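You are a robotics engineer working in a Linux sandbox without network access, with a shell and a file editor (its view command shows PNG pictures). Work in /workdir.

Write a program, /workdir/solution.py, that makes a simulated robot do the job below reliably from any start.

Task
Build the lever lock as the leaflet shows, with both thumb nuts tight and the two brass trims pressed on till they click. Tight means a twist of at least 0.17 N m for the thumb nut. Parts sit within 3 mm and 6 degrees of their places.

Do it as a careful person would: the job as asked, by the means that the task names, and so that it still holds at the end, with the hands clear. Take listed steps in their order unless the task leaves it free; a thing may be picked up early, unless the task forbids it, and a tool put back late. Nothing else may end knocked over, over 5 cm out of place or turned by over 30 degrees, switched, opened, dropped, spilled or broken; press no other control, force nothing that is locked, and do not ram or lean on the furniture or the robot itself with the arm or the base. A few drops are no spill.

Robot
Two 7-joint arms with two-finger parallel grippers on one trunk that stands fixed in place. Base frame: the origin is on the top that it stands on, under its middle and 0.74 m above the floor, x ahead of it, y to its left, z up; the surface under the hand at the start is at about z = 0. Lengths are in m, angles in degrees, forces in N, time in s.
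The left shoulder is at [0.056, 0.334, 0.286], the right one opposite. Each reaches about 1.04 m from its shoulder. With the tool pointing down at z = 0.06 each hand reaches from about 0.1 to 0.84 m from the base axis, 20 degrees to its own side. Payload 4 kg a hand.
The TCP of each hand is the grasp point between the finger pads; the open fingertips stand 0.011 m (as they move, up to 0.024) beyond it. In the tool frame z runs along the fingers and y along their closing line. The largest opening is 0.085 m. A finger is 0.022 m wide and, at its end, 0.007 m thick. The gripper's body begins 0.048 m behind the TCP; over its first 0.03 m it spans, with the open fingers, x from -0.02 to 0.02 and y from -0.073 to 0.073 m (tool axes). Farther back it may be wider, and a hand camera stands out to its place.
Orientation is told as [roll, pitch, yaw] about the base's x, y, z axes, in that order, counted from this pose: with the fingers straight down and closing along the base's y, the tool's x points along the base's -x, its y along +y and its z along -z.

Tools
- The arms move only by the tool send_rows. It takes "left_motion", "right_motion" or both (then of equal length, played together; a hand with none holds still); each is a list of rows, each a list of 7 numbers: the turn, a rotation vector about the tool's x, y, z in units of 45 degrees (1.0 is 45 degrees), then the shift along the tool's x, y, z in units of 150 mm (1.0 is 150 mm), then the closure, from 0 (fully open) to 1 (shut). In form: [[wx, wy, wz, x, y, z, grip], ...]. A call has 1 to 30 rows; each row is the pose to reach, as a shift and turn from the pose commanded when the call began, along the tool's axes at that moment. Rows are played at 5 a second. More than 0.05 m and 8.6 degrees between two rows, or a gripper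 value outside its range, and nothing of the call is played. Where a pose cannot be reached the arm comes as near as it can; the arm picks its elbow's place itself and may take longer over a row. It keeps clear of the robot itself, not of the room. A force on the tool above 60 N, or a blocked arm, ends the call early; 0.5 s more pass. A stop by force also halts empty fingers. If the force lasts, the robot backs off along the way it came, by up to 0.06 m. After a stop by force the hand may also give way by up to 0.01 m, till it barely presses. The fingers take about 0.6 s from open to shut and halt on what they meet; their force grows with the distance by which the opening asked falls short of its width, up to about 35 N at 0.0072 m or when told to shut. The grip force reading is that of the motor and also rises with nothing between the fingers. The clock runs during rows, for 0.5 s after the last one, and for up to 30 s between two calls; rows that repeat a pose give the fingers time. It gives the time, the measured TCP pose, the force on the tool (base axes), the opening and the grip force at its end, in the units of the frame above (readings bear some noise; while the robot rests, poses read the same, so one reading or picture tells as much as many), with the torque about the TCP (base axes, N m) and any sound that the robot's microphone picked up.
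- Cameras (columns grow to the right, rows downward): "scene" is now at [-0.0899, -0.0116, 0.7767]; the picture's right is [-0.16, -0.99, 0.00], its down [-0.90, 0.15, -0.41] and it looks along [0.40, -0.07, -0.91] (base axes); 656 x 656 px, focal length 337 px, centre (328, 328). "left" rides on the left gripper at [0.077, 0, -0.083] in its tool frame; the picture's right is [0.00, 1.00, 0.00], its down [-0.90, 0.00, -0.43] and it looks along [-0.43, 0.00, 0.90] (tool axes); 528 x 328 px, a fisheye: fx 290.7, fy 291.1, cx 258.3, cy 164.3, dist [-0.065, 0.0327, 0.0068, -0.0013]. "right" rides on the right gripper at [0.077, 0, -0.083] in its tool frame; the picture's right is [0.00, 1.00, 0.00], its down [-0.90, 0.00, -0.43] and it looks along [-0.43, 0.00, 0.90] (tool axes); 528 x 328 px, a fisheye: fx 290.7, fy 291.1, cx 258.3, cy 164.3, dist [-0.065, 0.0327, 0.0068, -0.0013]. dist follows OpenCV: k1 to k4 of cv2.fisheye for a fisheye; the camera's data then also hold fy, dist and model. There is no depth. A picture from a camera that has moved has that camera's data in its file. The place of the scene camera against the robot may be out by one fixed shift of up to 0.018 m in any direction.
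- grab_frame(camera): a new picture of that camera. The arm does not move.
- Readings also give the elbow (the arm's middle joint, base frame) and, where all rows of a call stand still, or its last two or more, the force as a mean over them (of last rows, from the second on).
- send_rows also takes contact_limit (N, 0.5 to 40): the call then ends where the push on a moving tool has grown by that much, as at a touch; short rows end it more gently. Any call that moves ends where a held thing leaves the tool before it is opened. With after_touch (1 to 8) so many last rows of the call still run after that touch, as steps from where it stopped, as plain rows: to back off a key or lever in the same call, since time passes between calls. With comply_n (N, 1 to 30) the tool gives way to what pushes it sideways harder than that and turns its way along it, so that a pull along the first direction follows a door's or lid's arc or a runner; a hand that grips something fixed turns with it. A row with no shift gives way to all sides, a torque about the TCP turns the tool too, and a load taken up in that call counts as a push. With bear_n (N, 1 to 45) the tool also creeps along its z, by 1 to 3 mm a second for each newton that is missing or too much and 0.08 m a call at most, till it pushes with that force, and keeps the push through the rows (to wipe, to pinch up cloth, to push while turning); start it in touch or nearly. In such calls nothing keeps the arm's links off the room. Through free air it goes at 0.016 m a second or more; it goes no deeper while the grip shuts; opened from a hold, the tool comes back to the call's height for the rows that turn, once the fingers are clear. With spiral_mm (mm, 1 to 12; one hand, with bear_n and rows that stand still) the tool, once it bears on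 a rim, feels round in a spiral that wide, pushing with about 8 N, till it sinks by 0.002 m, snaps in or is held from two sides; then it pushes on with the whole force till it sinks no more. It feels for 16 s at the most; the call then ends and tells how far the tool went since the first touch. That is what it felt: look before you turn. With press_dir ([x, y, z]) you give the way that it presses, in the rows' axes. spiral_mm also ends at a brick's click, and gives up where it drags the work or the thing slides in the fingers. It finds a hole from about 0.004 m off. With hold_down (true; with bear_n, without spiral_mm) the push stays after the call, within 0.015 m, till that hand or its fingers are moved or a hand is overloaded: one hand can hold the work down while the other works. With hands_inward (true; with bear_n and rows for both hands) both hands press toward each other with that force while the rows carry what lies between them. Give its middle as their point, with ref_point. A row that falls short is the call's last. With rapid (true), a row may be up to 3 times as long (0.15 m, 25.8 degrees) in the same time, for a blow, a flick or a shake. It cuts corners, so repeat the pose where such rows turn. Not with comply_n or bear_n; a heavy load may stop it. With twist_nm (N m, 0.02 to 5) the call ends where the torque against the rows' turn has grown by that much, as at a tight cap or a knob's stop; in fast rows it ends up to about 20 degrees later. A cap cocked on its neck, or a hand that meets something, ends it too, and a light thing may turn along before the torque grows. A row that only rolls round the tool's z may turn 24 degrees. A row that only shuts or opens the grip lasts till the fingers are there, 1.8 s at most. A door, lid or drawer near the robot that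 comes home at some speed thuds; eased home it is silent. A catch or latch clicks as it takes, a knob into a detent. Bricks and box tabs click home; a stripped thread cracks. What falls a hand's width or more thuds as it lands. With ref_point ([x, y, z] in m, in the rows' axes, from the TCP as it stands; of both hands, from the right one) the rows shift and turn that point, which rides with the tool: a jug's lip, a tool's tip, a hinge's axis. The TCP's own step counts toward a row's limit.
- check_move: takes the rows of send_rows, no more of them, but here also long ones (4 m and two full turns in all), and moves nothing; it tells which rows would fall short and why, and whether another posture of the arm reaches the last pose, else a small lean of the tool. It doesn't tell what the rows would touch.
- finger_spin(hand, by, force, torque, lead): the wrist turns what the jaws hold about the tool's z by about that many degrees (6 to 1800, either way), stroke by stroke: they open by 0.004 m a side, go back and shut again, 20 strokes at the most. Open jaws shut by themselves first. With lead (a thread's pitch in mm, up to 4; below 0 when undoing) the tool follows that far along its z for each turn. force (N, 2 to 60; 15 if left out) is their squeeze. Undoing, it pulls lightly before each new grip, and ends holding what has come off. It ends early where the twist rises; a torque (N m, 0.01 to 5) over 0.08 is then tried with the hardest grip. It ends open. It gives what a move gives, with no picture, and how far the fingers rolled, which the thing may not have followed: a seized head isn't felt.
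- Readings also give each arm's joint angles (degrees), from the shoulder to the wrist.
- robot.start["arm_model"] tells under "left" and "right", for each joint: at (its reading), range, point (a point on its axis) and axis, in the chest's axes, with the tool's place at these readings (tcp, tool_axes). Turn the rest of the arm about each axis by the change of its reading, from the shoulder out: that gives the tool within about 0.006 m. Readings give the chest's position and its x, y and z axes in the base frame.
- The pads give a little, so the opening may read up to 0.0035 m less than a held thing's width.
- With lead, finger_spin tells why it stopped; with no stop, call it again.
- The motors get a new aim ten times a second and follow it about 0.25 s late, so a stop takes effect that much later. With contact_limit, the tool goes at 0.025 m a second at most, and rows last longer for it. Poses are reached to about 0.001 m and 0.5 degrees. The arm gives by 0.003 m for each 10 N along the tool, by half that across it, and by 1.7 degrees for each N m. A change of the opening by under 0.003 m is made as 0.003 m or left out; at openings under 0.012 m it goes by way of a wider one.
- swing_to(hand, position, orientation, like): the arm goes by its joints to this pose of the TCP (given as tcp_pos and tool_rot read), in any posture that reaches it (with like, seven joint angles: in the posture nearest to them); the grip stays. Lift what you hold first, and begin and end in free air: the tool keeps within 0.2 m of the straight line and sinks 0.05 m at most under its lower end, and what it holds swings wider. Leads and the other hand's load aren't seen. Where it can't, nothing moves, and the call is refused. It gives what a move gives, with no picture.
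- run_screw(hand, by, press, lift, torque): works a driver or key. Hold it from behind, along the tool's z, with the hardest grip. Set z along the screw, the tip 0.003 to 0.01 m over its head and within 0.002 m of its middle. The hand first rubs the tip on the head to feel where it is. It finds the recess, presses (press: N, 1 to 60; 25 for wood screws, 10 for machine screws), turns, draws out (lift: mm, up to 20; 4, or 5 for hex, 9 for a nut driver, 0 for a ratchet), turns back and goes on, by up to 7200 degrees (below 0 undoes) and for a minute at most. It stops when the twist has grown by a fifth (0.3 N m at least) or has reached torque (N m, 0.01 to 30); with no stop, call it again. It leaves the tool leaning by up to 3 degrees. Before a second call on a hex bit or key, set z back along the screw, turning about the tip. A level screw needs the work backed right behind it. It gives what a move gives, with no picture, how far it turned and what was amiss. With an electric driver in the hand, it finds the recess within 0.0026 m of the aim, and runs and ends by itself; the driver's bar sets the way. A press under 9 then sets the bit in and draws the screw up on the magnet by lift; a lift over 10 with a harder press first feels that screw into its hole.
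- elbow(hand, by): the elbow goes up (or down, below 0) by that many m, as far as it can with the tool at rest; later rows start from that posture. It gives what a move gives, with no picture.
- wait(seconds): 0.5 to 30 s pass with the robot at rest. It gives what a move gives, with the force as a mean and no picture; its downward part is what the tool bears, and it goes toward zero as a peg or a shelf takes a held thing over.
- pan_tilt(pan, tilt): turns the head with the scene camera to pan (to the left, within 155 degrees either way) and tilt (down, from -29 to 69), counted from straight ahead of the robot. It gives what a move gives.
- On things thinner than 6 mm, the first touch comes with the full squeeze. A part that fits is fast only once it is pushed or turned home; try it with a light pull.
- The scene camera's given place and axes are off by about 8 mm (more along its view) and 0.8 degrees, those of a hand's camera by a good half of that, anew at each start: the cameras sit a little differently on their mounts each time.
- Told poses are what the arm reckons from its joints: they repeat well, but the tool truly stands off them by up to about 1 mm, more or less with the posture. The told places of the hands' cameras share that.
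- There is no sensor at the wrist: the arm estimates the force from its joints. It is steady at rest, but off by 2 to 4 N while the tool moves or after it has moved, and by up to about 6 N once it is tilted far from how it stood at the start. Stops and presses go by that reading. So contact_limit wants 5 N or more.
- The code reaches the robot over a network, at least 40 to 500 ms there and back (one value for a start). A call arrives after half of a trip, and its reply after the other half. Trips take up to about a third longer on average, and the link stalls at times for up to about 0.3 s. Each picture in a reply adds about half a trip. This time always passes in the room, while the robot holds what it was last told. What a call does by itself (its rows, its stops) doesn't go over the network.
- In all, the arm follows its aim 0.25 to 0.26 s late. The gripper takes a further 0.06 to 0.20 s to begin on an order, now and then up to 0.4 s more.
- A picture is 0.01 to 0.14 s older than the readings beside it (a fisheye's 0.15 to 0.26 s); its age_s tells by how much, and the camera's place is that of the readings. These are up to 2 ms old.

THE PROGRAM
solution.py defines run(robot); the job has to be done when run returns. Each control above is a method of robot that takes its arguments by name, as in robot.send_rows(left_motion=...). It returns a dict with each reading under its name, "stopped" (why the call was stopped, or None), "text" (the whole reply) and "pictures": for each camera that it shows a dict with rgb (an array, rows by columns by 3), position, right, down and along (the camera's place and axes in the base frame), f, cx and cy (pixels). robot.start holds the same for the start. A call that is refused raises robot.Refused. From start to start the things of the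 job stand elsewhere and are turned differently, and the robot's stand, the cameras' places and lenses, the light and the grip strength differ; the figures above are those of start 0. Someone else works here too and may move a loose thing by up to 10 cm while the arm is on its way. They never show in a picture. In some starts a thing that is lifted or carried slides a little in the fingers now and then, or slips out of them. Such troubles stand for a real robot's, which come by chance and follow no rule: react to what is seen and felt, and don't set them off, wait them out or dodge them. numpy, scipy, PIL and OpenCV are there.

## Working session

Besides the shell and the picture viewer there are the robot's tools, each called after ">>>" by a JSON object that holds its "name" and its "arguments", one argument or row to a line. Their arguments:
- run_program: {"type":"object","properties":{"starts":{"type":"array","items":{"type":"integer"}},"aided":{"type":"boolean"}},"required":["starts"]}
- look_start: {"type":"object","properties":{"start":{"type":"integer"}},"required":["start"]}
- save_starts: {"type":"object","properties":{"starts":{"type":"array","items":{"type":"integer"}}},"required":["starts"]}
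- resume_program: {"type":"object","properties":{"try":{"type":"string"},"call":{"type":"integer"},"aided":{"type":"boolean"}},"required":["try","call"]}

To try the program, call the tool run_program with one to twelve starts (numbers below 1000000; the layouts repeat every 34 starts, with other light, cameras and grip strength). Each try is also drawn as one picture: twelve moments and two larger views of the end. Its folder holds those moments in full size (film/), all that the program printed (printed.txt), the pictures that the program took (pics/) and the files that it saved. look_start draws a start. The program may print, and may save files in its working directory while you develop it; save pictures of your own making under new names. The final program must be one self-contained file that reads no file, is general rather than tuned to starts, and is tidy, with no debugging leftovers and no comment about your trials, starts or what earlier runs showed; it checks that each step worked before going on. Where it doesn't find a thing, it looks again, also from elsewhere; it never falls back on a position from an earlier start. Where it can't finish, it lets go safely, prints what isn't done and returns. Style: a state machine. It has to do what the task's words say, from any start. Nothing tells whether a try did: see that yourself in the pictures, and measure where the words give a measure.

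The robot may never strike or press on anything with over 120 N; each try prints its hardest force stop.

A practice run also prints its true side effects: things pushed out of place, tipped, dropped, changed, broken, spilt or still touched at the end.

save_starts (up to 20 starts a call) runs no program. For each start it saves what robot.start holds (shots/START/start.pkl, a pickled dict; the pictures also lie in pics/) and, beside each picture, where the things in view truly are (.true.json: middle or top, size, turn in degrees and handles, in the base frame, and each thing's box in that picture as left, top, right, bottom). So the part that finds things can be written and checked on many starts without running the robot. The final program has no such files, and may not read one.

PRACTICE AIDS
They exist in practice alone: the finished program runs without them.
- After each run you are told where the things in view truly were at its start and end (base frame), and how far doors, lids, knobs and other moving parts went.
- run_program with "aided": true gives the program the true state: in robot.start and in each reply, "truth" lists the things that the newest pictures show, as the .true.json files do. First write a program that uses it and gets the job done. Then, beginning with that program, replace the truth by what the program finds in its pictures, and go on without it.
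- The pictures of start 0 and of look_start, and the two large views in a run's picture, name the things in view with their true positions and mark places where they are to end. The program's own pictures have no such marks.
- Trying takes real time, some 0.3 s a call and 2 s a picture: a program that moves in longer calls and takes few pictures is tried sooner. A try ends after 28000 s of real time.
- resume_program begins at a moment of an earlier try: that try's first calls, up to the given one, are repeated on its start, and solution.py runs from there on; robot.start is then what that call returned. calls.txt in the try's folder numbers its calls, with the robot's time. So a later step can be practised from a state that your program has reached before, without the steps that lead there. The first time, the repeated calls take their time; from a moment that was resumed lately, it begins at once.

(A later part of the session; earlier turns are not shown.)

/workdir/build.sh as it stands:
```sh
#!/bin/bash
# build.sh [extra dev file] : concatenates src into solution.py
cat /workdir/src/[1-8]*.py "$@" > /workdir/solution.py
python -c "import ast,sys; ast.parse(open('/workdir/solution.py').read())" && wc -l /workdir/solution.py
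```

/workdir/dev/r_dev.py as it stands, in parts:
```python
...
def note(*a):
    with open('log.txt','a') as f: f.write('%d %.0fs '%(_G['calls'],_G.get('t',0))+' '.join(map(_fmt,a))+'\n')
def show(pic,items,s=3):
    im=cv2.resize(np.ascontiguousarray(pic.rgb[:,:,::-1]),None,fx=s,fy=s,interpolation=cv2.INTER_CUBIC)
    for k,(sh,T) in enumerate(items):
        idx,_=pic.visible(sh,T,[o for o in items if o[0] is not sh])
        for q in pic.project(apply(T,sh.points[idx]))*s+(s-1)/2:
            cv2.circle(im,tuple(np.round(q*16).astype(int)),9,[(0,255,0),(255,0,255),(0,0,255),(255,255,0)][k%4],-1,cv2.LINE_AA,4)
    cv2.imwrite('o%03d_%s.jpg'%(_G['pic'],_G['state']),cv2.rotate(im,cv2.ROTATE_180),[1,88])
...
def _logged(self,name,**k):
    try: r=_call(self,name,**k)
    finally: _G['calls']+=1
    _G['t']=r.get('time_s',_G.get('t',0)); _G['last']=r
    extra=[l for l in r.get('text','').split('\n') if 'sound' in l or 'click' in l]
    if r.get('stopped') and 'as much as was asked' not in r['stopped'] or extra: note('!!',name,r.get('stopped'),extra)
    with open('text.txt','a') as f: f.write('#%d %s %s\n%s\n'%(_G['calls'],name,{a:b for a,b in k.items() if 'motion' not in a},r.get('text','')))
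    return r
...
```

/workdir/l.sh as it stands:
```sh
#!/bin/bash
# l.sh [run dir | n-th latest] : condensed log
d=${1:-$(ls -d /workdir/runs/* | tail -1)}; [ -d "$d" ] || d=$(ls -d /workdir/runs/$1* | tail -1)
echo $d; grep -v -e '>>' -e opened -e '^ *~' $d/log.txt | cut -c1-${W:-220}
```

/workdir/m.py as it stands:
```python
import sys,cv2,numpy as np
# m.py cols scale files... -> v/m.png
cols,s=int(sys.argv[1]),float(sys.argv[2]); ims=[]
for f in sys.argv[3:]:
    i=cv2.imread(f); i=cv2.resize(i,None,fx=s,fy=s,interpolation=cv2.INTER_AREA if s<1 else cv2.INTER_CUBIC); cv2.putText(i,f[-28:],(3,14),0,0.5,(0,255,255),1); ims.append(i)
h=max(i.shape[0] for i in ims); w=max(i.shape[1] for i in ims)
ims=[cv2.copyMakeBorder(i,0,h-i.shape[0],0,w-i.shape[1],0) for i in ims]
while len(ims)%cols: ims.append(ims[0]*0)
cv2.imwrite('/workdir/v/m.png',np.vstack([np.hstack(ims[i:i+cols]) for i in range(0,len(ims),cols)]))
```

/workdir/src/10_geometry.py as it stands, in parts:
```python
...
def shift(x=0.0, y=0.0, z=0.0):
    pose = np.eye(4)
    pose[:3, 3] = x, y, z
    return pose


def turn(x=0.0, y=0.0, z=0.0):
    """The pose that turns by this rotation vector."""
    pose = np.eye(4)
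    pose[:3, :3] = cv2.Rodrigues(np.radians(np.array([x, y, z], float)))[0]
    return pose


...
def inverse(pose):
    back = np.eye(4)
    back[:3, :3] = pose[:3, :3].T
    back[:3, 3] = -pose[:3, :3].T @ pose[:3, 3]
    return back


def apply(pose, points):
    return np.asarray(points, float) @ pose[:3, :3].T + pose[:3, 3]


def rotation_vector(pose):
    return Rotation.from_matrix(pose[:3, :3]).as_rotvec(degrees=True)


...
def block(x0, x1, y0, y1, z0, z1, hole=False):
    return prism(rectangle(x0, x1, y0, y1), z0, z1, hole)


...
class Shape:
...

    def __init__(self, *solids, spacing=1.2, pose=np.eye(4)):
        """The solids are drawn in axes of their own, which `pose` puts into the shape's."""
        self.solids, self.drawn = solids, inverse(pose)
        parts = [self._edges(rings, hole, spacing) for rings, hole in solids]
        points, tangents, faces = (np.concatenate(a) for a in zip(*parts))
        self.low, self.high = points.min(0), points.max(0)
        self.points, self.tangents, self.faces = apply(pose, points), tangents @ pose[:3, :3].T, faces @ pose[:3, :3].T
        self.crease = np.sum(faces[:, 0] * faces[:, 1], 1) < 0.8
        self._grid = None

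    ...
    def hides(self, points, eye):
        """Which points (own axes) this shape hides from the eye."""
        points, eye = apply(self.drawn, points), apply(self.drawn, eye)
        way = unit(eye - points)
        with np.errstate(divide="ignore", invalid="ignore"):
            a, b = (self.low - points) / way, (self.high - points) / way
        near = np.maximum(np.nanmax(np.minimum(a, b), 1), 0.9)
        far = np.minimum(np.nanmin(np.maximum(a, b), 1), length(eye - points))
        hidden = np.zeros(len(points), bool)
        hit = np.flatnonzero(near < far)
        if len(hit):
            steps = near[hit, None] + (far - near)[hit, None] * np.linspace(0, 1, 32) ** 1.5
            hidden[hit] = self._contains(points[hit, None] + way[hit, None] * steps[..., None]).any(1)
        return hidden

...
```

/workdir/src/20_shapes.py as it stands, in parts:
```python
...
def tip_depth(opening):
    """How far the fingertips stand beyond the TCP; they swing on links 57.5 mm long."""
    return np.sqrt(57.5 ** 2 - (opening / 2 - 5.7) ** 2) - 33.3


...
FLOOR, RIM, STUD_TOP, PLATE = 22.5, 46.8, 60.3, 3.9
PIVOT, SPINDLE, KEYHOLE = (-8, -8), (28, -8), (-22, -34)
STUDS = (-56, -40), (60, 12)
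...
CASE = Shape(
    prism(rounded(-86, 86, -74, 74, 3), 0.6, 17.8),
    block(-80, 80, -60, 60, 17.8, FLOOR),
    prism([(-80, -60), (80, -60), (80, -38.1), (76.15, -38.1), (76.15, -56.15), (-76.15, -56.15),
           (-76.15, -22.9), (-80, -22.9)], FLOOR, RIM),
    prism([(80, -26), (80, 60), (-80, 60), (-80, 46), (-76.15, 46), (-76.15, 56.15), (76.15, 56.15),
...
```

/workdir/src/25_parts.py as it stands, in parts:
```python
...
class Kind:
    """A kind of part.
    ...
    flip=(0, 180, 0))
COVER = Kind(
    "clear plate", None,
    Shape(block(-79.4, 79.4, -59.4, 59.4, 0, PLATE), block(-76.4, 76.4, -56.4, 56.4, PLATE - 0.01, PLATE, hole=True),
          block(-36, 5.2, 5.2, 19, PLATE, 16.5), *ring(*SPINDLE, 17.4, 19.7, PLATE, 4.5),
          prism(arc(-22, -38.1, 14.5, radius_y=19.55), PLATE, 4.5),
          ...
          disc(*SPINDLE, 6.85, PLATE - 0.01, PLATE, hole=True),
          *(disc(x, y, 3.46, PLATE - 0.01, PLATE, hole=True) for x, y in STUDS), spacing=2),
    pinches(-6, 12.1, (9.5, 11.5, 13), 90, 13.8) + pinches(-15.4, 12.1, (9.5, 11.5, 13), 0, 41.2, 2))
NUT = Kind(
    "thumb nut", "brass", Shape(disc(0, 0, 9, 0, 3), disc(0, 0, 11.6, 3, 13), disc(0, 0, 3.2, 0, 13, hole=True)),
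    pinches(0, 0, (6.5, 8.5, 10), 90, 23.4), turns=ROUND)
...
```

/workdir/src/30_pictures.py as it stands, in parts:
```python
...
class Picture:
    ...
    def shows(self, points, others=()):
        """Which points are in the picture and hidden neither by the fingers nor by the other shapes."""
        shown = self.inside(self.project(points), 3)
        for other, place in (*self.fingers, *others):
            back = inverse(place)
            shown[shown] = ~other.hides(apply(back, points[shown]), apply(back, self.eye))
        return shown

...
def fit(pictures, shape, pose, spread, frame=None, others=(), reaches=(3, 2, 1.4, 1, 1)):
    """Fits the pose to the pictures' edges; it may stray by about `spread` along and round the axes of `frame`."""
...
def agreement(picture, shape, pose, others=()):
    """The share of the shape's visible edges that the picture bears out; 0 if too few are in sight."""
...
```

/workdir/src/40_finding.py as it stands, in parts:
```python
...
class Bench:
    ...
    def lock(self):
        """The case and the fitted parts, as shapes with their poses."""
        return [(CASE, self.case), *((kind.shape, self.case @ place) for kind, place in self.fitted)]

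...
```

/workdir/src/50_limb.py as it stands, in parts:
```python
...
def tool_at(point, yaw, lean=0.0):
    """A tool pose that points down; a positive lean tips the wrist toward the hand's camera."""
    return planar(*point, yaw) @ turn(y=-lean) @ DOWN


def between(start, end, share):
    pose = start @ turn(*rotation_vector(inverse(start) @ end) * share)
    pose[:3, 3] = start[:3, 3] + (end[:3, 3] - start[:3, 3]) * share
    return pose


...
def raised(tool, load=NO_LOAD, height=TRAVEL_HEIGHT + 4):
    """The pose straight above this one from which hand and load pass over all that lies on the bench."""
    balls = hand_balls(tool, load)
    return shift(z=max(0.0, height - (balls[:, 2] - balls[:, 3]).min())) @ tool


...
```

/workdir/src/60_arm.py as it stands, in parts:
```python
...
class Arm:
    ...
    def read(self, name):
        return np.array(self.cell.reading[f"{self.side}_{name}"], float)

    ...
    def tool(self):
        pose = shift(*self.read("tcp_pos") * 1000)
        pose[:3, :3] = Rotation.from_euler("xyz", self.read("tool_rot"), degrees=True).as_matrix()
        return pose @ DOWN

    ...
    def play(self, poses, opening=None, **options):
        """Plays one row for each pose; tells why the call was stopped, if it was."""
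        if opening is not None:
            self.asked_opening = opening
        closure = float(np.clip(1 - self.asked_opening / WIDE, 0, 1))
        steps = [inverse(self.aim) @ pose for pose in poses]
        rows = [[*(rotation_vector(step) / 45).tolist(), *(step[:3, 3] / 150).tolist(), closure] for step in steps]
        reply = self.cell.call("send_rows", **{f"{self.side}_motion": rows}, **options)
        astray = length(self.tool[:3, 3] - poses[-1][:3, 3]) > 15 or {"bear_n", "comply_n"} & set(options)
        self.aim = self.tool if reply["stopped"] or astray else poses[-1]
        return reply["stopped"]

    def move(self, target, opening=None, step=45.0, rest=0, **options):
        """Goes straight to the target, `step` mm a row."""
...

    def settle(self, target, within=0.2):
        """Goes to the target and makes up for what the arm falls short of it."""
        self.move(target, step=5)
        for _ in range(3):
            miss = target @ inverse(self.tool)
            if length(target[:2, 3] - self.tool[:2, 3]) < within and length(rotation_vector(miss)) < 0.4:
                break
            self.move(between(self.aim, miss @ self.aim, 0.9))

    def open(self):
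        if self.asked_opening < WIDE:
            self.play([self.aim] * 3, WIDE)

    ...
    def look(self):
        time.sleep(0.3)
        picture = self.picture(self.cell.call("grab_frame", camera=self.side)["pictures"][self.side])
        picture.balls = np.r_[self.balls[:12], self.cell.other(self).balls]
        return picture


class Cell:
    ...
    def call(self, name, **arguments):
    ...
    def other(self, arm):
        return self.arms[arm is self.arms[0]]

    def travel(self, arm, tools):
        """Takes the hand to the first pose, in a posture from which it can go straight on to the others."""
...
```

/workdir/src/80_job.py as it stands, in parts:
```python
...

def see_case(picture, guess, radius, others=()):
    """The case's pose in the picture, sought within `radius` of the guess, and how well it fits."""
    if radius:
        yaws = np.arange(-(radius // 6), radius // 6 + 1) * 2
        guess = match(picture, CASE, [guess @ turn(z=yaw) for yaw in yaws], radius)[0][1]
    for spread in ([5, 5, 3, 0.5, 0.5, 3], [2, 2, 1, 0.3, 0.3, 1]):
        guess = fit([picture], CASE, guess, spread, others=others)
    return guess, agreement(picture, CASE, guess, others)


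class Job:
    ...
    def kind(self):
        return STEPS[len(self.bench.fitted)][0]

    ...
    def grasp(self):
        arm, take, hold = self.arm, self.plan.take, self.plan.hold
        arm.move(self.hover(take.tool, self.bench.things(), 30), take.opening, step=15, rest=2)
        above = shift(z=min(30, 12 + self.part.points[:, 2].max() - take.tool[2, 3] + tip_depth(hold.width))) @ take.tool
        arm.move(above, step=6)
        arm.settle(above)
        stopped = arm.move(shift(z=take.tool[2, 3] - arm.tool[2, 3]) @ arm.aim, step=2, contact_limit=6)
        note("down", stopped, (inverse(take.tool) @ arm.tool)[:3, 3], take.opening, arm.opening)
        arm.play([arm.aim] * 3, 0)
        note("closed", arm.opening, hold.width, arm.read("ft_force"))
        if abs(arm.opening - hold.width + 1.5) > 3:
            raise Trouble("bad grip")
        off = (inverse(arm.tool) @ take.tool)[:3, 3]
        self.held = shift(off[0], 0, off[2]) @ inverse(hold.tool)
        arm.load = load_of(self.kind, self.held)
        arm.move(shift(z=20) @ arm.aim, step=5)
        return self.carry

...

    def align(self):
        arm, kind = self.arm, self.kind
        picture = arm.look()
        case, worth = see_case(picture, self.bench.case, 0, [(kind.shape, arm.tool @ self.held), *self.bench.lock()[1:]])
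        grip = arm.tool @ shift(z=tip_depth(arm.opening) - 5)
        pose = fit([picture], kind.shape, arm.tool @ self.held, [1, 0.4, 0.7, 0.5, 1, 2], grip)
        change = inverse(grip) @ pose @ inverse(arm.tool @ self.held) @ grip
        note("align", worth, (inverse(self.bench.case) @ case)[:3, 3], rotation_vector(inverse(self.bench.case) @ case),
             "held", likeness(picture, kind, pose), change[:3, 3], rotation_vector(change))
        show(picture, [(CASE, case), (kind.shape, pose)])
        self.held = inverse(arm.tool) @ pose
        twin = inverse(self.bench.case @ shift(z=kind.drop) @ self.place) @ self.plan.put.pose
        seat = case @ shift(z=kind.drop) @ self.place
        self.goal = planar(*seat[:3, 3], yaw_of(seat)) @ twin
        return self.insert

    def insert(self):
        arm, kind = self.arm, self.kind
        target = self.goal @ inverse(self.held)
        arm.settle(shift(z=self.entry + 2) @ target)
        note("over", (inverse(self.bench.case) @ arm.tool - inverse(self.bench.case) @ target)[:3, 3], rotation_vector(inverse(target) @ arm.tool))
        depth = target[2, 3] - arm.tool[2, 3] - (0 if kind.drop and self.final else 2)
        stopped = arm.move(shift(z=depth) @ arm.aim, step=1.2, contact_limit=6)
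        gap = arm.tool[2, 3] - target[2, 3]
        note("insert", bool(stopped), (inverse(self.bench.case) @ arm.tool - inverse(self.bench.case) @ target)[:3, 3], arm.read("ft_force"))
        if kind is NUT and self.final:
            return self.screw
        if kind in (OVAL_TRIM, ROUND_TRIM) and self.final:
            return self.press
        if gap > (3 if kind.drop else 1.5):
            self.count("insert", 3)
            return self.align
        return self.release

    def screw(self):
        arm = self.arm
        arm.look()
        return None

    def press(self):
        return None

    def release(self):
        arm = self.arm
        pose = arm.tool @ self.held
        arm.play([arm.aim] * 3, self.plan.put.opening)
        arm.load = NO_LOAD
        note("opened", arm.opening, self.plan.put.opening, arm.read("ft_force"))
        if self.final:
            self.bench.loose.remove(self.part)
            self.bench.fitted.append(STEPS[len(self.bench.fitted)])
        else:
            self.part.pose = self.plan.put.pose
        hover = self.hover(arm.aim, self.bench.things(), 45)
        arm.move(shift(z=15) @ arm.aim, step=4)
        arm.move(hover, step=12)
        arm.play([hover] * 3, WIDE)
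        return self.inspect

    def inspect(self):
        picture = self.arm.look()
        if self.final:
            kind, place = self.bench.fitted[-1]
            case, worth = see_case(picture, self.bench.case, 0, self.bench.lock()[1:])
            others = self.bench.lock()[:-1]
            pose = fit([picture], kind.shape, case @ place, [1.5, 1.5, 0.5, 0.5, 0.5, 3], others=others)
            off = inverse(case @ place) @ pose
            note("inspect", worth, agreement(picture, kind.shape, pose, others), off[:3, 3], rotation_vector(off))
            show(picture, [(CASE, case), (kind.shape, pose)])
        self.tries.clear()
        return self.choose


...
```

```bash
cd /workdir
python - <<'E'
s=open('/workdir/src/10_geometry.py').read()
s=s.replace('''    def __init__(self, *solids, spacing=1.2, pose=np.eye(4)):
        """The solids are drawn in axes of their own, which `pose` puts into the shape's."""
        self.solids, self.drawn = solids, inverse(pose)
''','''    def __init__(self, *solids, spacing=1.2, pose=np.eye(4), opaque=None):
        """The solids are drawn in axes of their own, which `pose` puts into the shape's.

        Of a see-through shape, only `opaque` hides anything."""
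        self.solids, self.drawn, self.opaque = solids, inverse(pose), opaque
''')
s=s.replace('''        points, eye = apply(self.drawn, points), apply(self.drawn, eye)
''','''        if self.opaque:
            return self.opaque.hides(points, eye)
        points, eye = apply(self.drawn, points), apply(self.drawn, eye)
''')
s+='''

class Assembly:
    """Shapes, each in a pose of its own, that are fitted to a picture as one."""

    def __init__(self, members):
        self.members = members
        self.points = np.concatenate([apply(pose, shape.points) for shape, pose in members])
        self.tangents = np.concatenate([shape.tangents @ pose[:3, :3].T for shape, pose in members])

    def hides(self, points, eye):
        return hidden_by(self.members, points, eye)

    def visible(self, eye):
        found, first = [], 0
        for rank, (shape, pose) in enumerate(self.members):
            index, outline = shape.visible(apply(inverse(pose), eye))
            shown = ~hidden_by(self.members[:rank] + self.members[rank + 1:], self.points[first + index], eye)
            found.append((first + index[shown], outline[shown]))
            first += len(shape.points)
        return tuple(np.concatenate(column) for column in zip(*found))


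def hidden_by(things, points, eye):
    hidden = np.zeros(len(points), bool)
    for shape, pose in things:
        back = inverse(pose)
        hidden[~hidden] = shape.hides(apply(back, points[~hidden]), apply(back, eye))
    return hidden
'''
open('/workdir/src/10_geometry.py','w').write(s)
s=open('/workdir/src/30_pictures.py').read()
s=s.replace('''        for other, place in (*self.fingers, *others):
            back = inverse(place)
            shown[shown] = ~other.hides(apply(back, points[shown]), apply(back, self.eye))
''','''        shown[shown] = ~hidden_by((*self.fingers, *others), points[shown], self.eye)
''')
open('/workdir/src/30_pictures.py','w').write(s)
s=open('/workdir/src/25_parts.py').read()
s=s.replace('''COVER = Kind(''','''HANDLE = block(-36, 5.2, 5.2, 19, PLATE, 16.5)
COVER = Kind(''').replace("block(-36, 5.2, 5.2, 19, PLATE, 16.5), *ring","HANDLE, *ring").replace("for x, y in STUDS), spacing=2),","for x, y in STUDS), spacing=2, opaque=Shape(HANDLE)),")
open('/workdir/src/25_parts.py','w').write(s)

s=open('/workdir/src/60_arm.py').read()
s=s.replace('''        self.aim = self.tool if reply["stopped"] or astray else poses[-1]
        return reply["stopped"]
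''','''        if reply["stopped"] and "row's line" in reply["stopped"]:
            way = poses[-1][:3, 3] - self.aim[:3, 3]
            self.aim = between(self.aim, poses[-1], (self.tool[:3, 3] - self.aim[:3, 3]) @ way / (way @ way + 1e-9))
        else:
            self.aim = self.tool if reply["stopped"] or astray else poses[-1]
        return reply["stopped"]
''')
a=s.index("    def settle("); b=s.index("    def open(")
s=s[:a]+s[b:]
open('/workdir/src/60_arm.py','w').write(s)

s=open('/workdir/src/80_job.py').read()
s=s.replace('''def see_case(picture, guess, radius, others=()):''','''def see_case(picture, guess, radius, others=(), shape=CASE):''')
s=s.replace('''        guess = fit([picture], CASE, guess, spread, others=others)
    return guess, agreement(picture, CASE, guess, others)''','''        guess = fit([picture], shape, guess, spread, others=others)
    return guess, agreement(picture, shape, guess, others)''')
s=s.replace('''        arm.settle(above)
        stopped = arm.move(shift(z=take.tool[2, 3] - arm.tool[2, 3]) @ arm.aim, step=2, contact_limit=6)''','''        stopped = arm.move(take.tool, step=2, contact_limit=6)''')
s=s.replace('''[(kind.shape, arm.tool @ self.held), *self.bench.lock()[1:]])''','''[(kind.shape, arm.tool @ self.held)], self.assembly())''')
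s=s.replace('''show(picture, [(CASE, case), (kind.shape, pose)])
        self.held''','''show(picture, [(self.assembly(), case), (kind.shape, pose)])
        self.held''')
s=s.replace('''    def align(self):''','''    def assembly(self):
        return Assembly([(CASE, np.eye(4)), *((kind.shape, place) for kind, place in self.bench.fitted)])

    def align(self):''')
s=s.replace('''        arm.settle(shift(z=self.entry + 2) @ target)
        note("over", (inverse(self.bench.case) @ arm.tool - inverse(self.bench.case) @ target)[:3, 3], rotation_vector(inverse(target) @ arm.tool))
        depth = target[2, 3] - arm.tool[2, 3] - (0 if kind.drop and self.final else 2)
        stopped = arm.move(shift(z=depth) @ arm.aim, step=1.2, contact_limit=6)
''','''        arm.move(shift(z=self.entry + 2) @ target, step=4)
        note("over", (inverse(self.bench.case) @ arm.tool - inverse(self.bench.case) @ target)[:3, 3], rotation_vector(inverse(target) @ arm.tool))
        stopped = arm.move(shift(z=0 if kind.drop and self.final else -2) @ target, step=1.2, contact_limit=6)
''')
a=s.index("    def screw("); b=s.index("    def release(")
s=s[:a]+'''    def screw(self):
        arm = self.arm
        for _ in range(3):
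            reply = self.cell.call("finger_spin", hand=arm.side, by=1800, force=15, torque=0.25, lead=1.25)
            arm.aim = arm.tool
            note("spin", reply["fingers rolled"], reply["stopped"], (arm.tool @ self.held - self.goal)[:3, 3], arm.joints)
            if reply["stopped"]:
                break
        show(arm.look(), [(NUT.shape, arm.tool @ self.held)])
        return self.release

    def press(self):
        arm = self.arm
        for _ in range(8):
            stopped = arm.move(shift(z=-2) @ arm.aim, step=1, rest=2)
            note("press", stopped, (arm.tool @ self.held - self.goal)[:3, 3], arm.read("ft_force"), arm.opening)
            if arm.read("ft_force")[2] > 40 or stopped:
                break
        show(arm.look(), [(self.kind.shape, arm.tool @ self.held)])
        arm.move(arm.tool)
        return self.release

'''+s[b:]
s=s.replace("see_case(picture, self.bench.case, 0, self.bench.lock()[1:])","see_case(picture, self.bench.case, 0, (), self.assembly())")
s=s.replace('''            show(picture, [(CASE, case), (kind.shape, pose)])
        self.tries''','''            show(picture, [(CASE, case), (kind.shape, pose)])
            self.bench.fitted[-1] = kind, inverse(case) @ pose
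        self.tries''')
open('/workdir/src/80_job.py','w').write(s)
s=open('/workdir/dev/r_dev.py').read()
s=s.replace("""    extra=[l for l in r.get('text','').split('\\n') if 'sound' in l or 'click' in l]""","""    extra=[l for l in r.get('text','').split('\\n') if not l.startswith(('left','right','time_s','chest','head pan','taken','stopped','strokes','fingers rolled'))]""")
open('/workdir/dev/r_dev.py','w').write(s)
E
./build.sh dev/r_dev.py
```

```text
1957 /workdir/solution.py
```

>>> {"name": "resume_program", "arguments": {
  "try": "014_start28",
  "call": 377
}}

```text
start 28: the program ran to its end; ended at 1325 s after 188 calls; force stops 0; side effects: lock knob is still touched; picture: runs/018_start28/film.png
truly, at the start (base frame, m): latch bolt middle [0.218, 0.053, 0.009], turned 77.0 degrees; latch spring middle [0.28, 0.051, 0.007], turned -44.0 degrees; latch follower middle [0.208, -0.062, 0.011], turned 142.0 degrees; snib slide middle [0.138, 0.178, 0.01], turned -120.0 degrees; dead bolt middle [0.282, -0.086, 0.012], turned 80.0 degrees; red lever plate middle [0.427, 0.191, 0.018], turned 5.0 degrees; blue lever plate middle [0.525, 0.143, 0.018], turned 5.0 degrees; yellow lever plate middle [0.333, 0.183, 0.018], turned 5.0 degrees; green lever plate middle [0.338, 0.128, 0.018], turned 5.0 degrees; purple lever plate middle [0.431, 0.135, 0.018], turned 5.0 degrees; key barrel middle [0.045, 0.118, 0.011], turned -26.0 degrees; spacer sleeve middle [0.683, 0.256, 0.013], turned -132.0 degrees; spacer sleeve middle [0.539, -0.039, 0.013], turned 117.0 degrees; clear lock plate middle [0.709, -0.093, 0.009], turned -52.0 degrees; spindle knob middle [0.715, 0.071, 0.034], turned 78.0 degrees; lever key middle [0.619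, 0.175, 0.044], turned 1.0 degrees
truly, at the end (base frame, m): latch bolt middle [0.378, 0.024, 0.031], turned 0.0 degrees; latch spring middle [0.461, 0.028, 0.029], turned 0.0 degrees; latch follower middle [0.435, -0.005, 0.033], turned -4.0 degrees; snib slide middle [0.485, -0.039, 0.032], turned 0.0 degrees; dead bolt middle [0.365, -0.015, 0.034], turned 0.0 degrees; green lever plate middle [0.383, -0.015, 0.04], turned 0.0 degrees; purple lever plate middle [0.383, -0.015, 0.044], turned 1.0 degrees; spacer sleeve middle [0.47, 0.005, 0.035], turned 97.0 degrees; clear lock plate middle [0.411, -0.008, 0.056], turned 0.0 degrees; spindle knob middle [0.438, -0.015, 0.06], turned 85.0 degrees; lever key middle [0.389, -0.041, 0.058], turned -1.0 degrees; thumb nut middle [0.47, 0.005, 0.058], turned 66.0 degrees; thumb nut middle [0.354, -0.047, 0.058], turned -103.0 degrees; knob rose middle [0.439, -0.016, 0.056], turned 62.0 degrees; keyhole shield middle [0.389, -0.046, 0.057], turned 1.0 degrees; lever board middle [0.429, 0.163, 0.008], turned 5.0 degrees
Traceback (most recent call last):
  File "solution.py", line 1953, in run
    job.run(RESUME(job,name))
    ~~~~~~~^^^^^^^^^^^^^^^^^^
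  File "solution.py", line 1632, in run
    state = state()
  File "solution.py", line 1936, in g
    return f(self,*a)
  File "solution.py", line 1794, in insert
    self.count("insert", 3)
    ~~~~~~~~~~^^^^^^^^^^^^^
  File "solution.py", line 1649, in count
    raise Trouble(f"too many tries to {what}")
<run_path>.Trouble: too many tries to insert
```

```bash
cd /workdir; W=400 ./l.sh
```

```text
/workdir/runs/018_start28
0 0s key 0.9279_0.4445_639.3
378 0s resumed /workdir/runs/016_start28/st/0.9279_0.4445_639.3.pkl
378 0s plan clear plate right 2.22 True 5.00 5.00
382 649s close look 0.87 [-1.22 -0.09 0.00] [0.00 0.00 0.01]
382 649s plan clear plate right 1.01 True 0.00 0.00
385 655s down None [-0.03 -0.04 0.19] 23.80 23.30
386 657s closed 14.10 13.80 [-0.90 0.30 0.70]
392 667s align 0.40 [-0.35 0.17 0.44] [-0.17 -0.06 -0.49] held 0.63 [0.20 0.01 -0.37] [0.08 -0.28 0.02]
393 669s over [0.16 -0.18 11.72] [0.18 0.12 0.02]
394 672s insert True [0.26 0.02 0.12] [-1.40 1.00 0.20]
399 678s inspect 0.47 0.69 [-0.16 0.06 -0.19] [0.05 0.01 -0.11]
399 678s plan thumb nut right 0.01 True 0.00 0.00
404 689s close look 0.90 [0.18 -0.17 0.00] [-0.00 0.00 8.65]
404 689s plan thumb nut right 0.02 True 0.00 0.00
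407 699s down None [-0.03 0.54 0.59] 33.40 33.70
408 701s closed 23.30 23.40 [-1.20 1.60 1.30]
414 709s align 0.40 [0.15 0.17 0.62] [-0.07 -0.11 -0.28] held 0.79 [0.30 0.02 -0.65] [-0.11 0.10 -0.05]
415 711s over [0.26 -0.07 11.79] [0.09 -0.10 0.16]
416 713s insert True [-0.44 -0.17 6.39] [0.80 -0.50 0.70]
417 775s spin 940.00 None [-0.06 0.08 3.79] [79.60 40.70 53.50 114.30 -45.40 47.40 -175.20]
418 845s spin 900.00 None [-0.89 -0.08 0.99] [81.40 42.20 55.40 114.10 -46.10 48.30 -175.80]
419 892s !! finger_spin the twist at the wrist rose to the torque asked for []
419 892s spin 286.00 the twist at the wrist rose to the torque asked for [-0.05 -0.09 0.30] [51.10 32.00 9.50 113.20 -7.50 34.50 -50.20]
425 898s inspect 0.48 0.84 [-0.84 0.22 0.87] [0.05 -0.07 -0.15]
425 898s plan thumb nut left 0.88 False 5.00 5.00
430 912s close look 0.94 [0.36 0.13 0.00] [0.00 0.00 7.99]
430 912s plan thumb nut left 1.29 True 0.00 0.00
433 920s down None [0.05 -0.36 0.49] 33.40 33.70
434 922s closed 22.90 23.40 [0.10 -0.50 3.30]
440 930s align 0.51 [-0.13 0.26 0.16] [0.40 0.29 0.05] held 0.84 [0.22 -0.05 -0.90] [0.00 -0.16 -0.15]
441 933s over [0.03 -0.18 11.26] [0.10 -0.06 -0.11]
442 935s insert True [0.13 0.22 7.46] [1.30 -1.60 1.60]
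443 996s spin 910.00 None [-0.27 -0.34 5.47] [9.60 55.20 -53.50 86.10 46.60 63.00 161.90]
444 1066s spin 900.00 None [-0.97 0.98 3.36] [9.90 55.40 -53.80 86.60 48.00 63.30 160.20]
445 1105s !! finger_spin the twist at the wrist rose to the torque asked for []
445 1105s spin 322.00 the twist at the wrist rose to the torque asked for [0.34 0.55 2.36] [16.10 50.10 -39.70 86.30 35.60 57.30 107.00]
451 1110s inspect 0.44 0.89 [-0.33 0.09 0.49] [0.04 0.15 0.11]
451 1110s plan oval trim left 3.93 True 0.00 0.00
456 1121s close look 0.75 [-0.11 -0.11 -0.00] [0.00 0.00 -4.15]
456 1121s plan oval trim left 3.93 True 0.00 0.00
459 1127s down None [-0.08 -0.22 0.38] 44 43.70
460 1128s closed 34.00 34 [1.40 -1.60 1.20]
466 1141s align 0.40 [0.21 0.36 0.06] [0.14 0.11 0.08] held 0.85 [-0.80 0.01 0.19] [0.02 -0.15 -0.00]
467 1143s over [-0.39 -0.26 5.89] [0.12 0.05 -0.03]
468 1145s insert True [0.31 -0.06 1.39] [2.20 -0.50 2.60]
469 1146s press None [0.23 -0.26 1.37] [2.40 -0.20 5.60] 34.00
470 1148s press None [0.57 -0.66 1.27] [1.90 0.80 9.20] 34.00
471 1149s press None [0.77 -0.66 1.17] [0.90 0.80 12.80] 34.00
472 1151s press None [1.16 -0.81 1.28] [0.20 2.80 16.90] 34.00
473 1152s press None [1.27 -0.86 1.27] [-0.90 2.60 20.40] 34.00
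474 1154s press None [1.27 -0.81 1.18] [-1.70 3.50 24.10] 34.00
475 1155s press None [1.26 -0.81 1.18] [-2.50 4.40 27.90] 34.00
476 1157s press None [1.26 -0.91 1.18] [-3.40 5.50 31.60] 34.00
483 1165s inspect 0.44 0.59 [0.34 -0.27 0.59] [0.02 0.08 1.88]
483 1165s plan round trim right 0.71 True 0.00 0.00
488 1175s close look 0.87 [-0.24 -0.16 0.00] [0.00 0.00 -3.89]
488 1175s plan round trim right 0.72 True 0.00 0.00
491 1181s down None [0.60 0.29 0.18] 43 43.30
492 1183s closed 32.60 33 [-1.30 0.80 0.10]
498 1191s align 0.45 [-0.36 -0.22 0.50] [-0.16 0.34 -0.08] held 0.44 [0.41 -0.04 -0.09] [0.05 -0.13 -0.05]
499 1193s over [-0.17 -0.26 6.04] [-0.05 0.07 0.05]
500 1195s insert True [-0.07 -0.26 5.04] [-0.90 -0.20 1.20]
501 1196s press None [-0.01 -0.22 5.04] [-2.00 -1.10 5.00] 31.80
502 1198s press None [0.02 -0.27 4.94] [-3.20 -2.40 8.70] 31.80
503 1199s press None [0.01 -0.23 4.94] [-4.20 -3.20 12.50] 31.80
504 1201s press None [0.01 -0.23 4.64] [-5.30 -4.00 16.00] 31.80
505 1202s press None [0.02 -0.37 4.14] [-5.70 -4.50 18.20] 31.80
506 1204s press None [0.02 -0.37 3.94] [-6.60 -5.20 21.90] 31.80
507 1205s press None [0.38 0.10 2.54] [-6.50 -5.20 23.40] 31.80
508 1207s press None [0.88 0.10 1.44] [-5.90 -5.30 24.10] 31.80
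515 1214s inspect 0.51 0.82 [-0.10 -0.49 0.62] [0.16 0.05 -0.37]
515 1214s plan key left 0.29 True 0.00 0.00
518 1219s close look 0.49 [-0.09 0.47 0.00] [-0.00 -0.00 0.61]
518 1219s plan key left 0.29 True 0.00 0.00
521 1226s down None [-0.00 -0.20 -0.19] 14.80 14.40
522 1227s closed 4.80 4.80 [0.10 -1.20 1.30]
531 1240s align 0.49 [0.49 0.65 -0.22] [0.15 0.10 0.04] held 0.30 [-0.66 0.10 -0.07] [-0.10 0.29 -0.85]
532 1242s over [-0.29 0.35 38.45] [0.00 0.29 0.08]
534 1250s insert False [-0.09 0.05 -0.25] [0.20 -1.40 7.60]
539 1257s inspect 0.48 0.55 [-0.95 0.34 0.03] [0.00 0.52 1.26]
539 1257s plan knob left 1.06 True 5.00 5.00
542 1263s close look 0.84 [0.28 0.57 0.00] [-0.00 0.00 -81.92]
542 1263s plan knob left 1.09 True 5.00 5.00
545 1271s down None [0.28 -0.08 -0.07] 46 45.90
546 1272s closed 35.50 36 [1.50 -1.10 2.10]
552 1281s align 0.52 [-0.02 0.27 -0.58] [0.01 0.20 -0.02] held 0.47 [0.31 -0.07 -0.53] [-0.63 -0.50 -0.03]
553 1283s over [0.24 0.22 36.95] [0.28 0.10 -0.16]
555 1291s insert True [0.34 -0.38 3.65] [0.40 -2.00 1.80]
556 1291s align 0.50 [-0.19 0.18 0.14] [-0.06 0.35 0.03] held 0.52 [0.22 -0.21 -0.49] [-0.01 0.63 -0.23]
557 1295s over [0.22 0.38 36.80] [-0.08 0.14 0.16]
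558 1302s insert True [0.52 -0.13 3.30] [0.30 -0.50 3.60]
559 1302s align 0.49 [-0.10 0.18 -0.17] [-0.06 0.28 0.03] held 0.53 [-0.04 -0.12 0.08] [-0.10 0.44 -0.50]
560 1305s over [-0.10 -0.27 37.07] [-0.11 0.09 0.07]
562 1313s insert True [0.20 -0.07 3.57] [0.80 -2.10 2.60]
563 1313s align 0.49 [-0.10 0.22 -0.05] [-0.05 0.40 0.00] held 0.53 [0.21 0.05 -0.30] [0.15 0.16 0.40]
564 1317s over [0.28 -0.10 37.43] [0.08 0.24 0.04]
566 1325s insert True [0.38 0.10 3.73] [1.20 -1.80 2.30]
566 1325s TROUBLE insert too many tries to insert
566 1325s Traceback (most recent call last):
  File "solution.py", line 1953, in run
    job.run(RESUME(job,name))
  File "solution.py", line 1632, in run
    state = state()
  File "solution.py", line 1936, in g
    return f(self,*a)
  File "solution.py", line 1794, in insert
    self.count("insert", 3)
  File "solution.py", line 1649, in count
    raise Trouble(f"too many tries to {what}")
<run_path>.Trouble: too many tries to insert
```

```bash
cd /workdir && ls runs/018_start28/o*; python m.py 2 0.6 runs/018_start28/o*press* runs/018_start28/o06[1-9]*inspect* $(ls runs/018_start28/o*align* | tail -1) $(ls runs/018_start28/o*screw* | tail -1)
```

```text
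runs/018_start28/o049_align.jpg
runs/018_start28/o050_inspect.jpg
runs/018_start28/o052_align.jpg
runs/018_start28/o053_screw.jpg
runs/018_start28/o054_inspect.jpg
runs/018_start28/o056_align.jpg
runs/018_start28/o057_screw.jpg
runs/018_start28/o058_inspect.jpg
runs/018_start28/o060_align.jpg
runs/018_start28/o061_press.jpg
runs/018_start28/o062_inspect.jpg
runs/018_start28/o064_align.jpg
runs/018_start28/o065_press.jpg
runs/018_start28/o066_inspect.jpg
runs/018_start28/o068_align.jpg
runs/018_start28/o069_inspect.jpg
runs/018_start28/o071_align.jpg
runs/018_start28/o072_align.jpg
runs/018_start28/o073_align.jpg
runs/018_start28/o074_align.jpg
```

View /workdir/v/m.png

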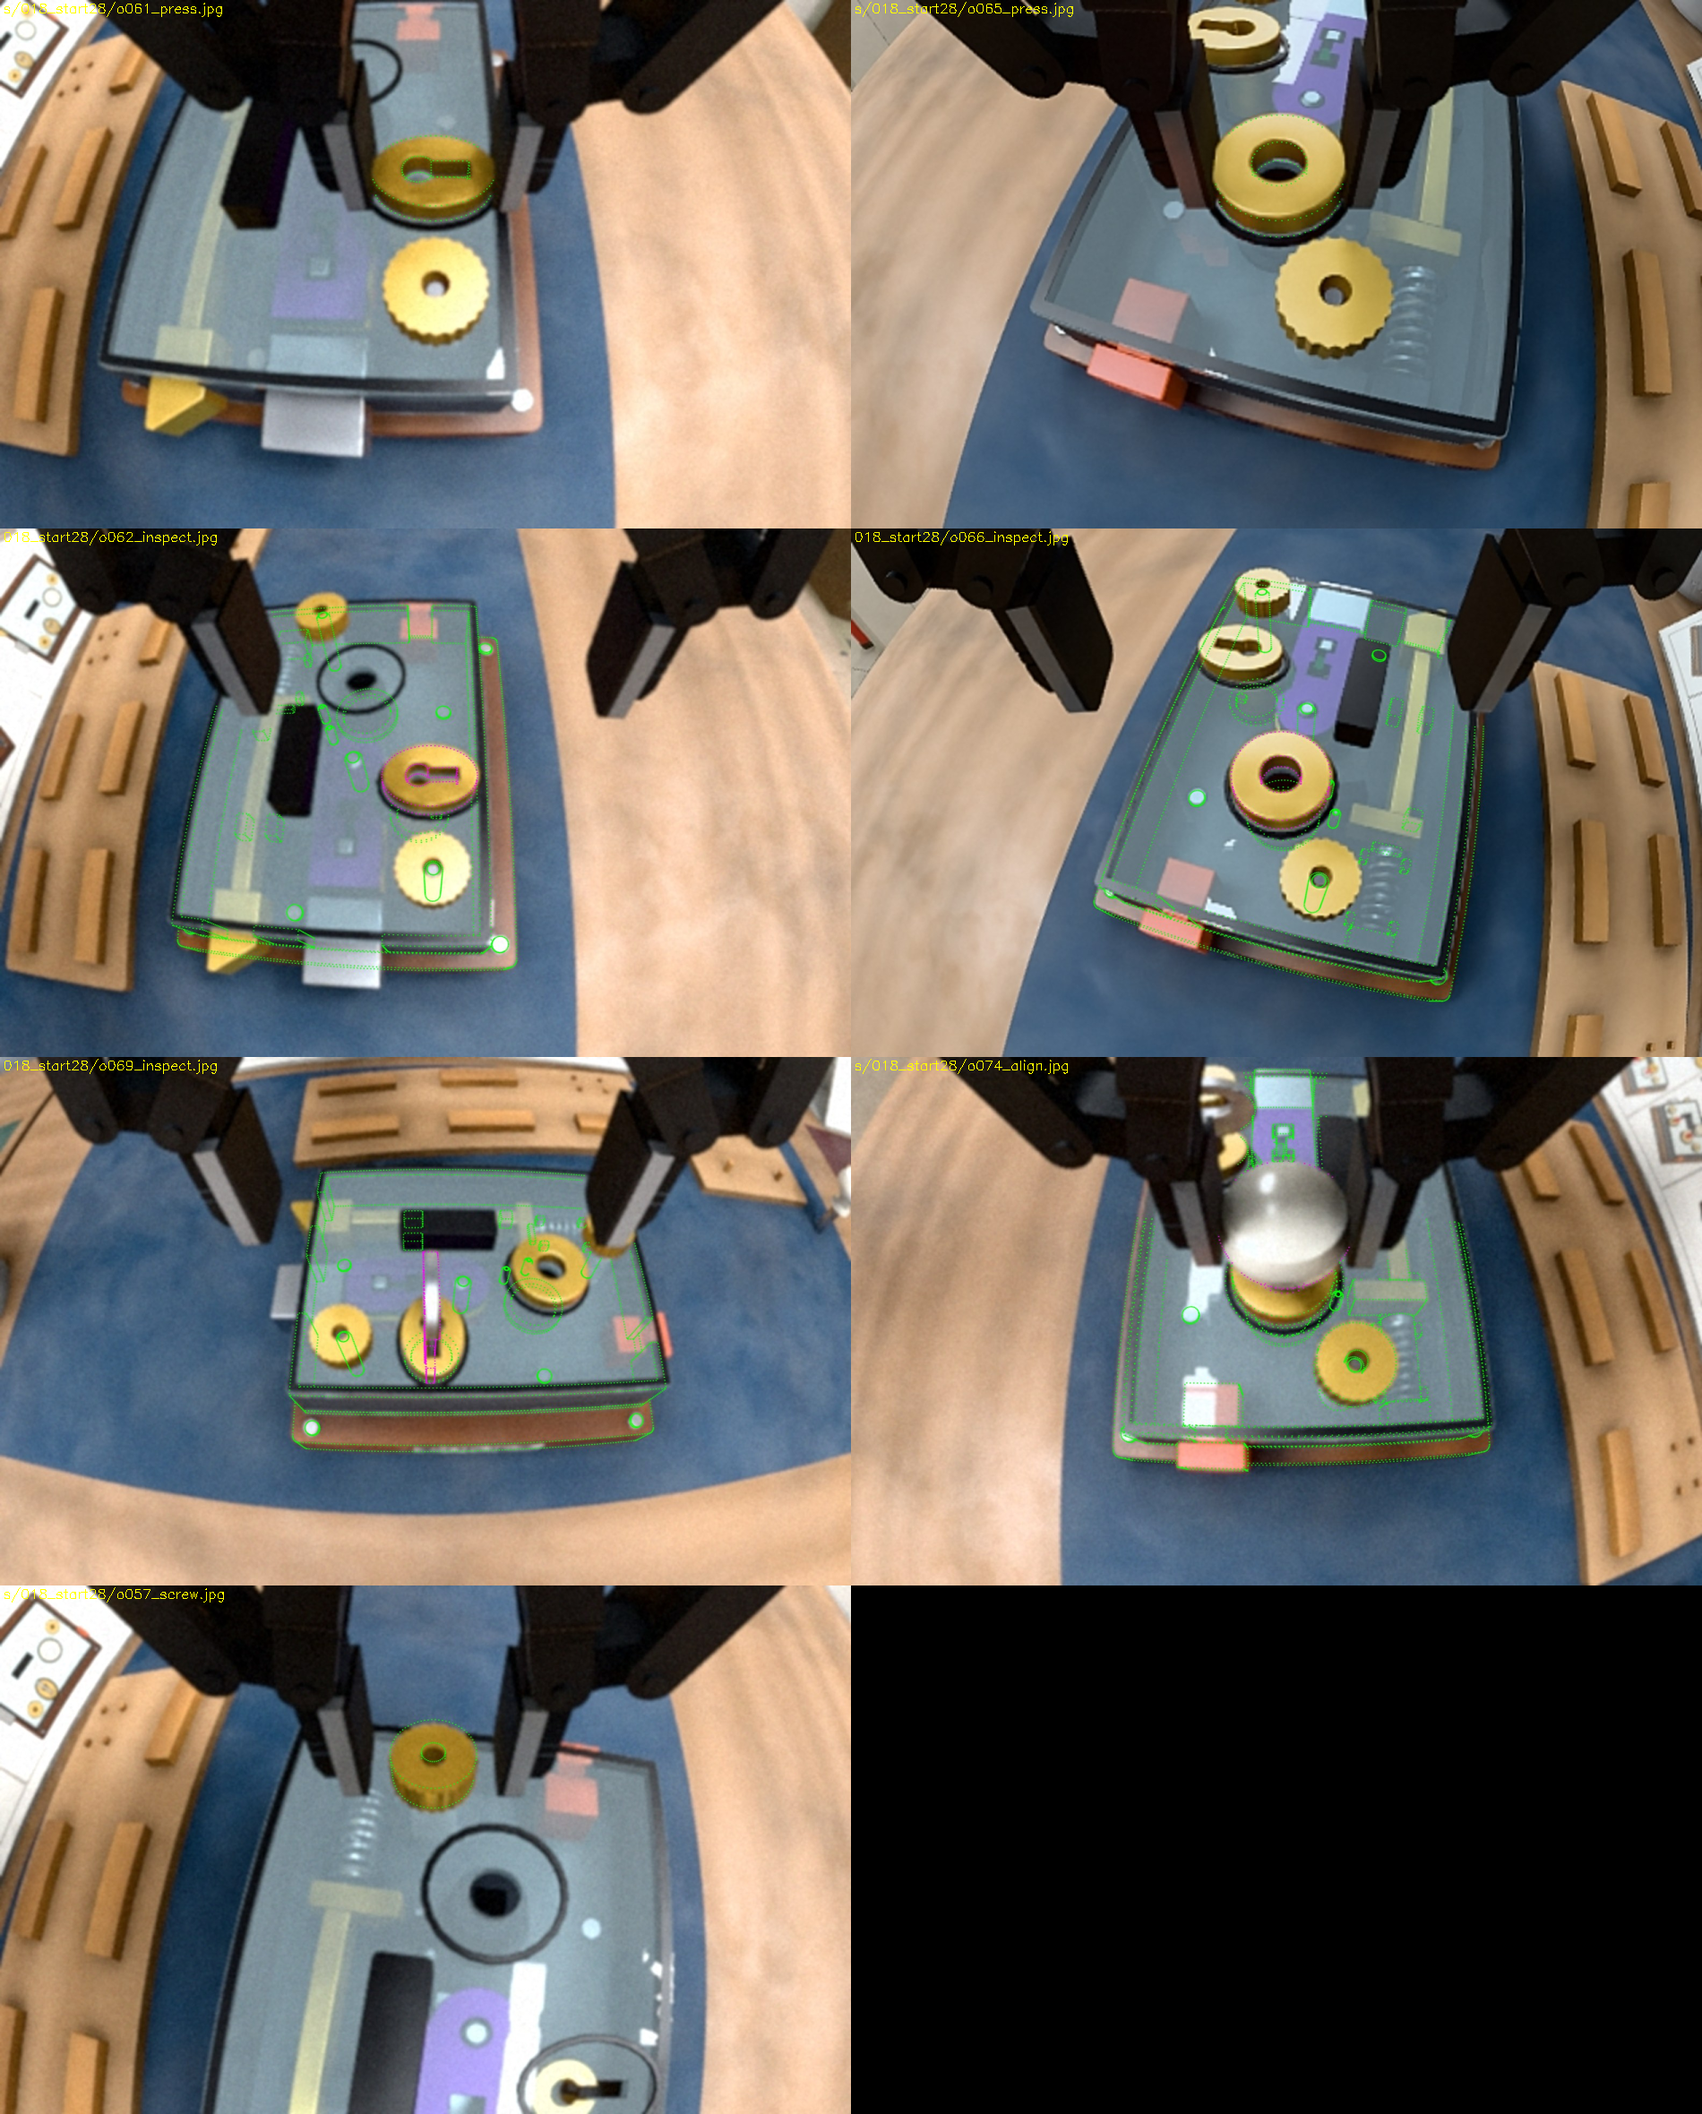

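View /workdir/runs/018_start28/film.png

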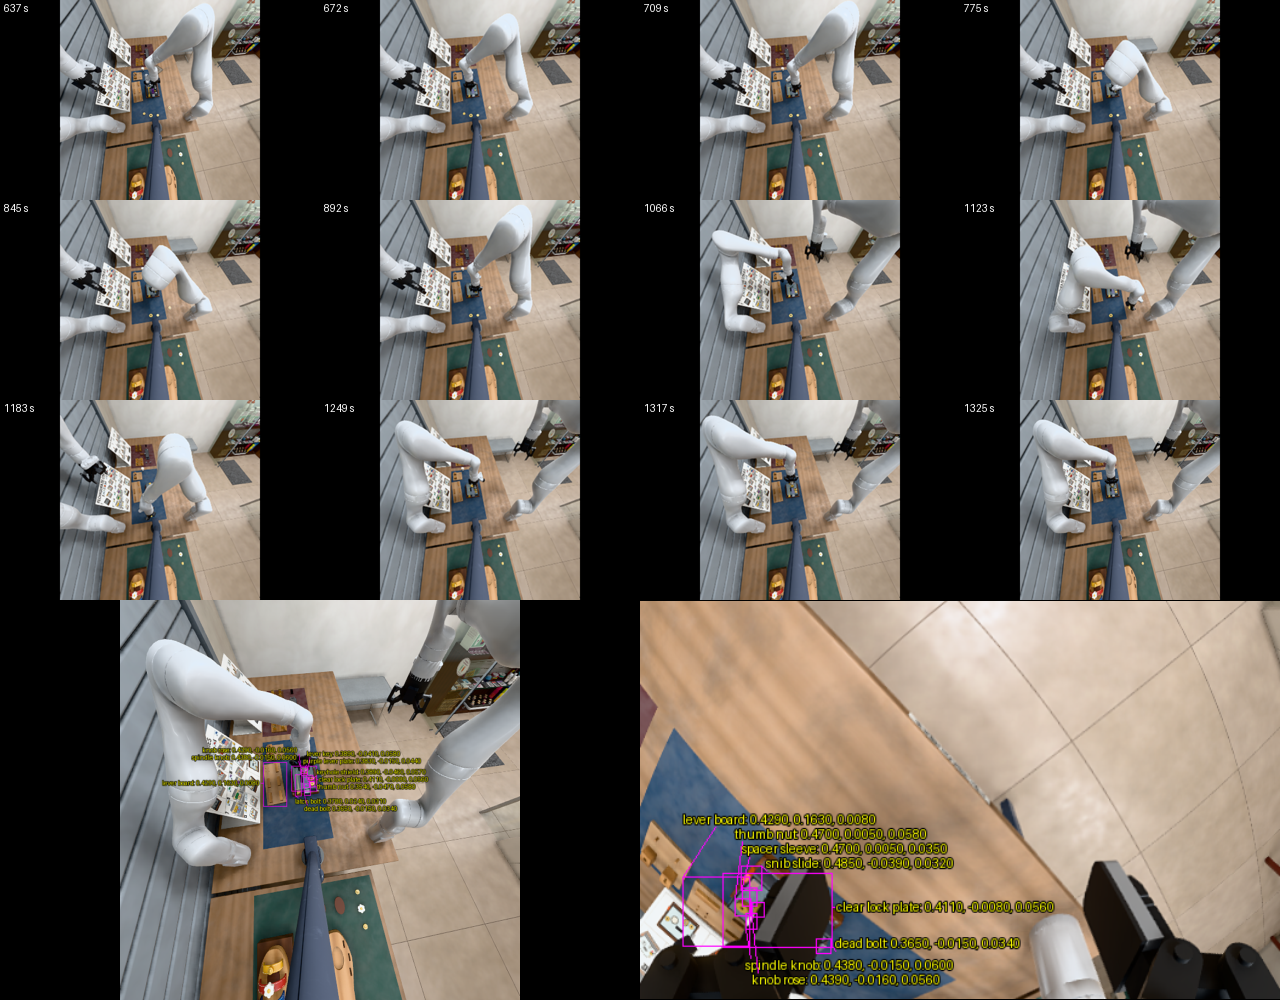

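```bash
cd /workdir && grep -i -c -e sound -e click -e heard runs/018*/text.txt
cat > /tmp/x.py <<'E'

def RESUME(job,name):
    cell=job.cell; arm=cell.arms[1]; C=job.bench.case
    for nm,(u,v) in (('round',SPINDLE),('oval',(-22,-38))):
        T=C@tool_at((u,v,60+tip_depth(0)),135 if nm=='round' else 90)
        cell.travel(arm,[raised(T),T])
        arm.move(shift(z=8)@T,0,step=20,rest=2)
        s=arm.move(shift(z=-4)@T,step=1,contact_limit=5)
        note(nm,'touch',(arm.tool-T)[:3,3],arm.read('ft_force'))
        for k in range(12):
            s=arm.move(shift(z=-2)@arm.aim,step=1,rest=2)
            note('press',s,(arm.tool-T)[:3,3],arm.read('ft_force'),arm.opening)
            if arm.read('ft_force')[2]>50 or s: break
        arm.move(shift(z=40)@T,step=5); arm.open(); show(arm.look(),[])
    # nut
    T=C@tool_at((*STUDS[0],52+6.5+tip_depth(23)-5),180)
    cell.travel(arm,[raised(T),T]); arm.move(shift(z=20)@T,33,step=20,rest=2); arm.move(T,step=3,contact_limit=6)
    for op in (21,0):
        arm.play([T]*3,op); note('grip',arm.opening,arm.read('gripper_force'),arm.read('wrist_torque'))
        for a in range(2,41,2):
            arm.play([T@turn(z=a)]*2); note('turn',a,rotation_vector(inverse(T)@arm.tool)[2],arm.read('wrist_torque')[2],arm.opening)
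        arm.play([arm.aim]*3,33); note('open',arm.read('wrist_torque')[2]); show(arm.look(),[]); arm.move(T)
    arm.move(shift(z=40)@T,step=5)
E
./build.sh dev/r_dev.py /tmp/x.py
```

```text
0
1980 /workdir/solution.py
```

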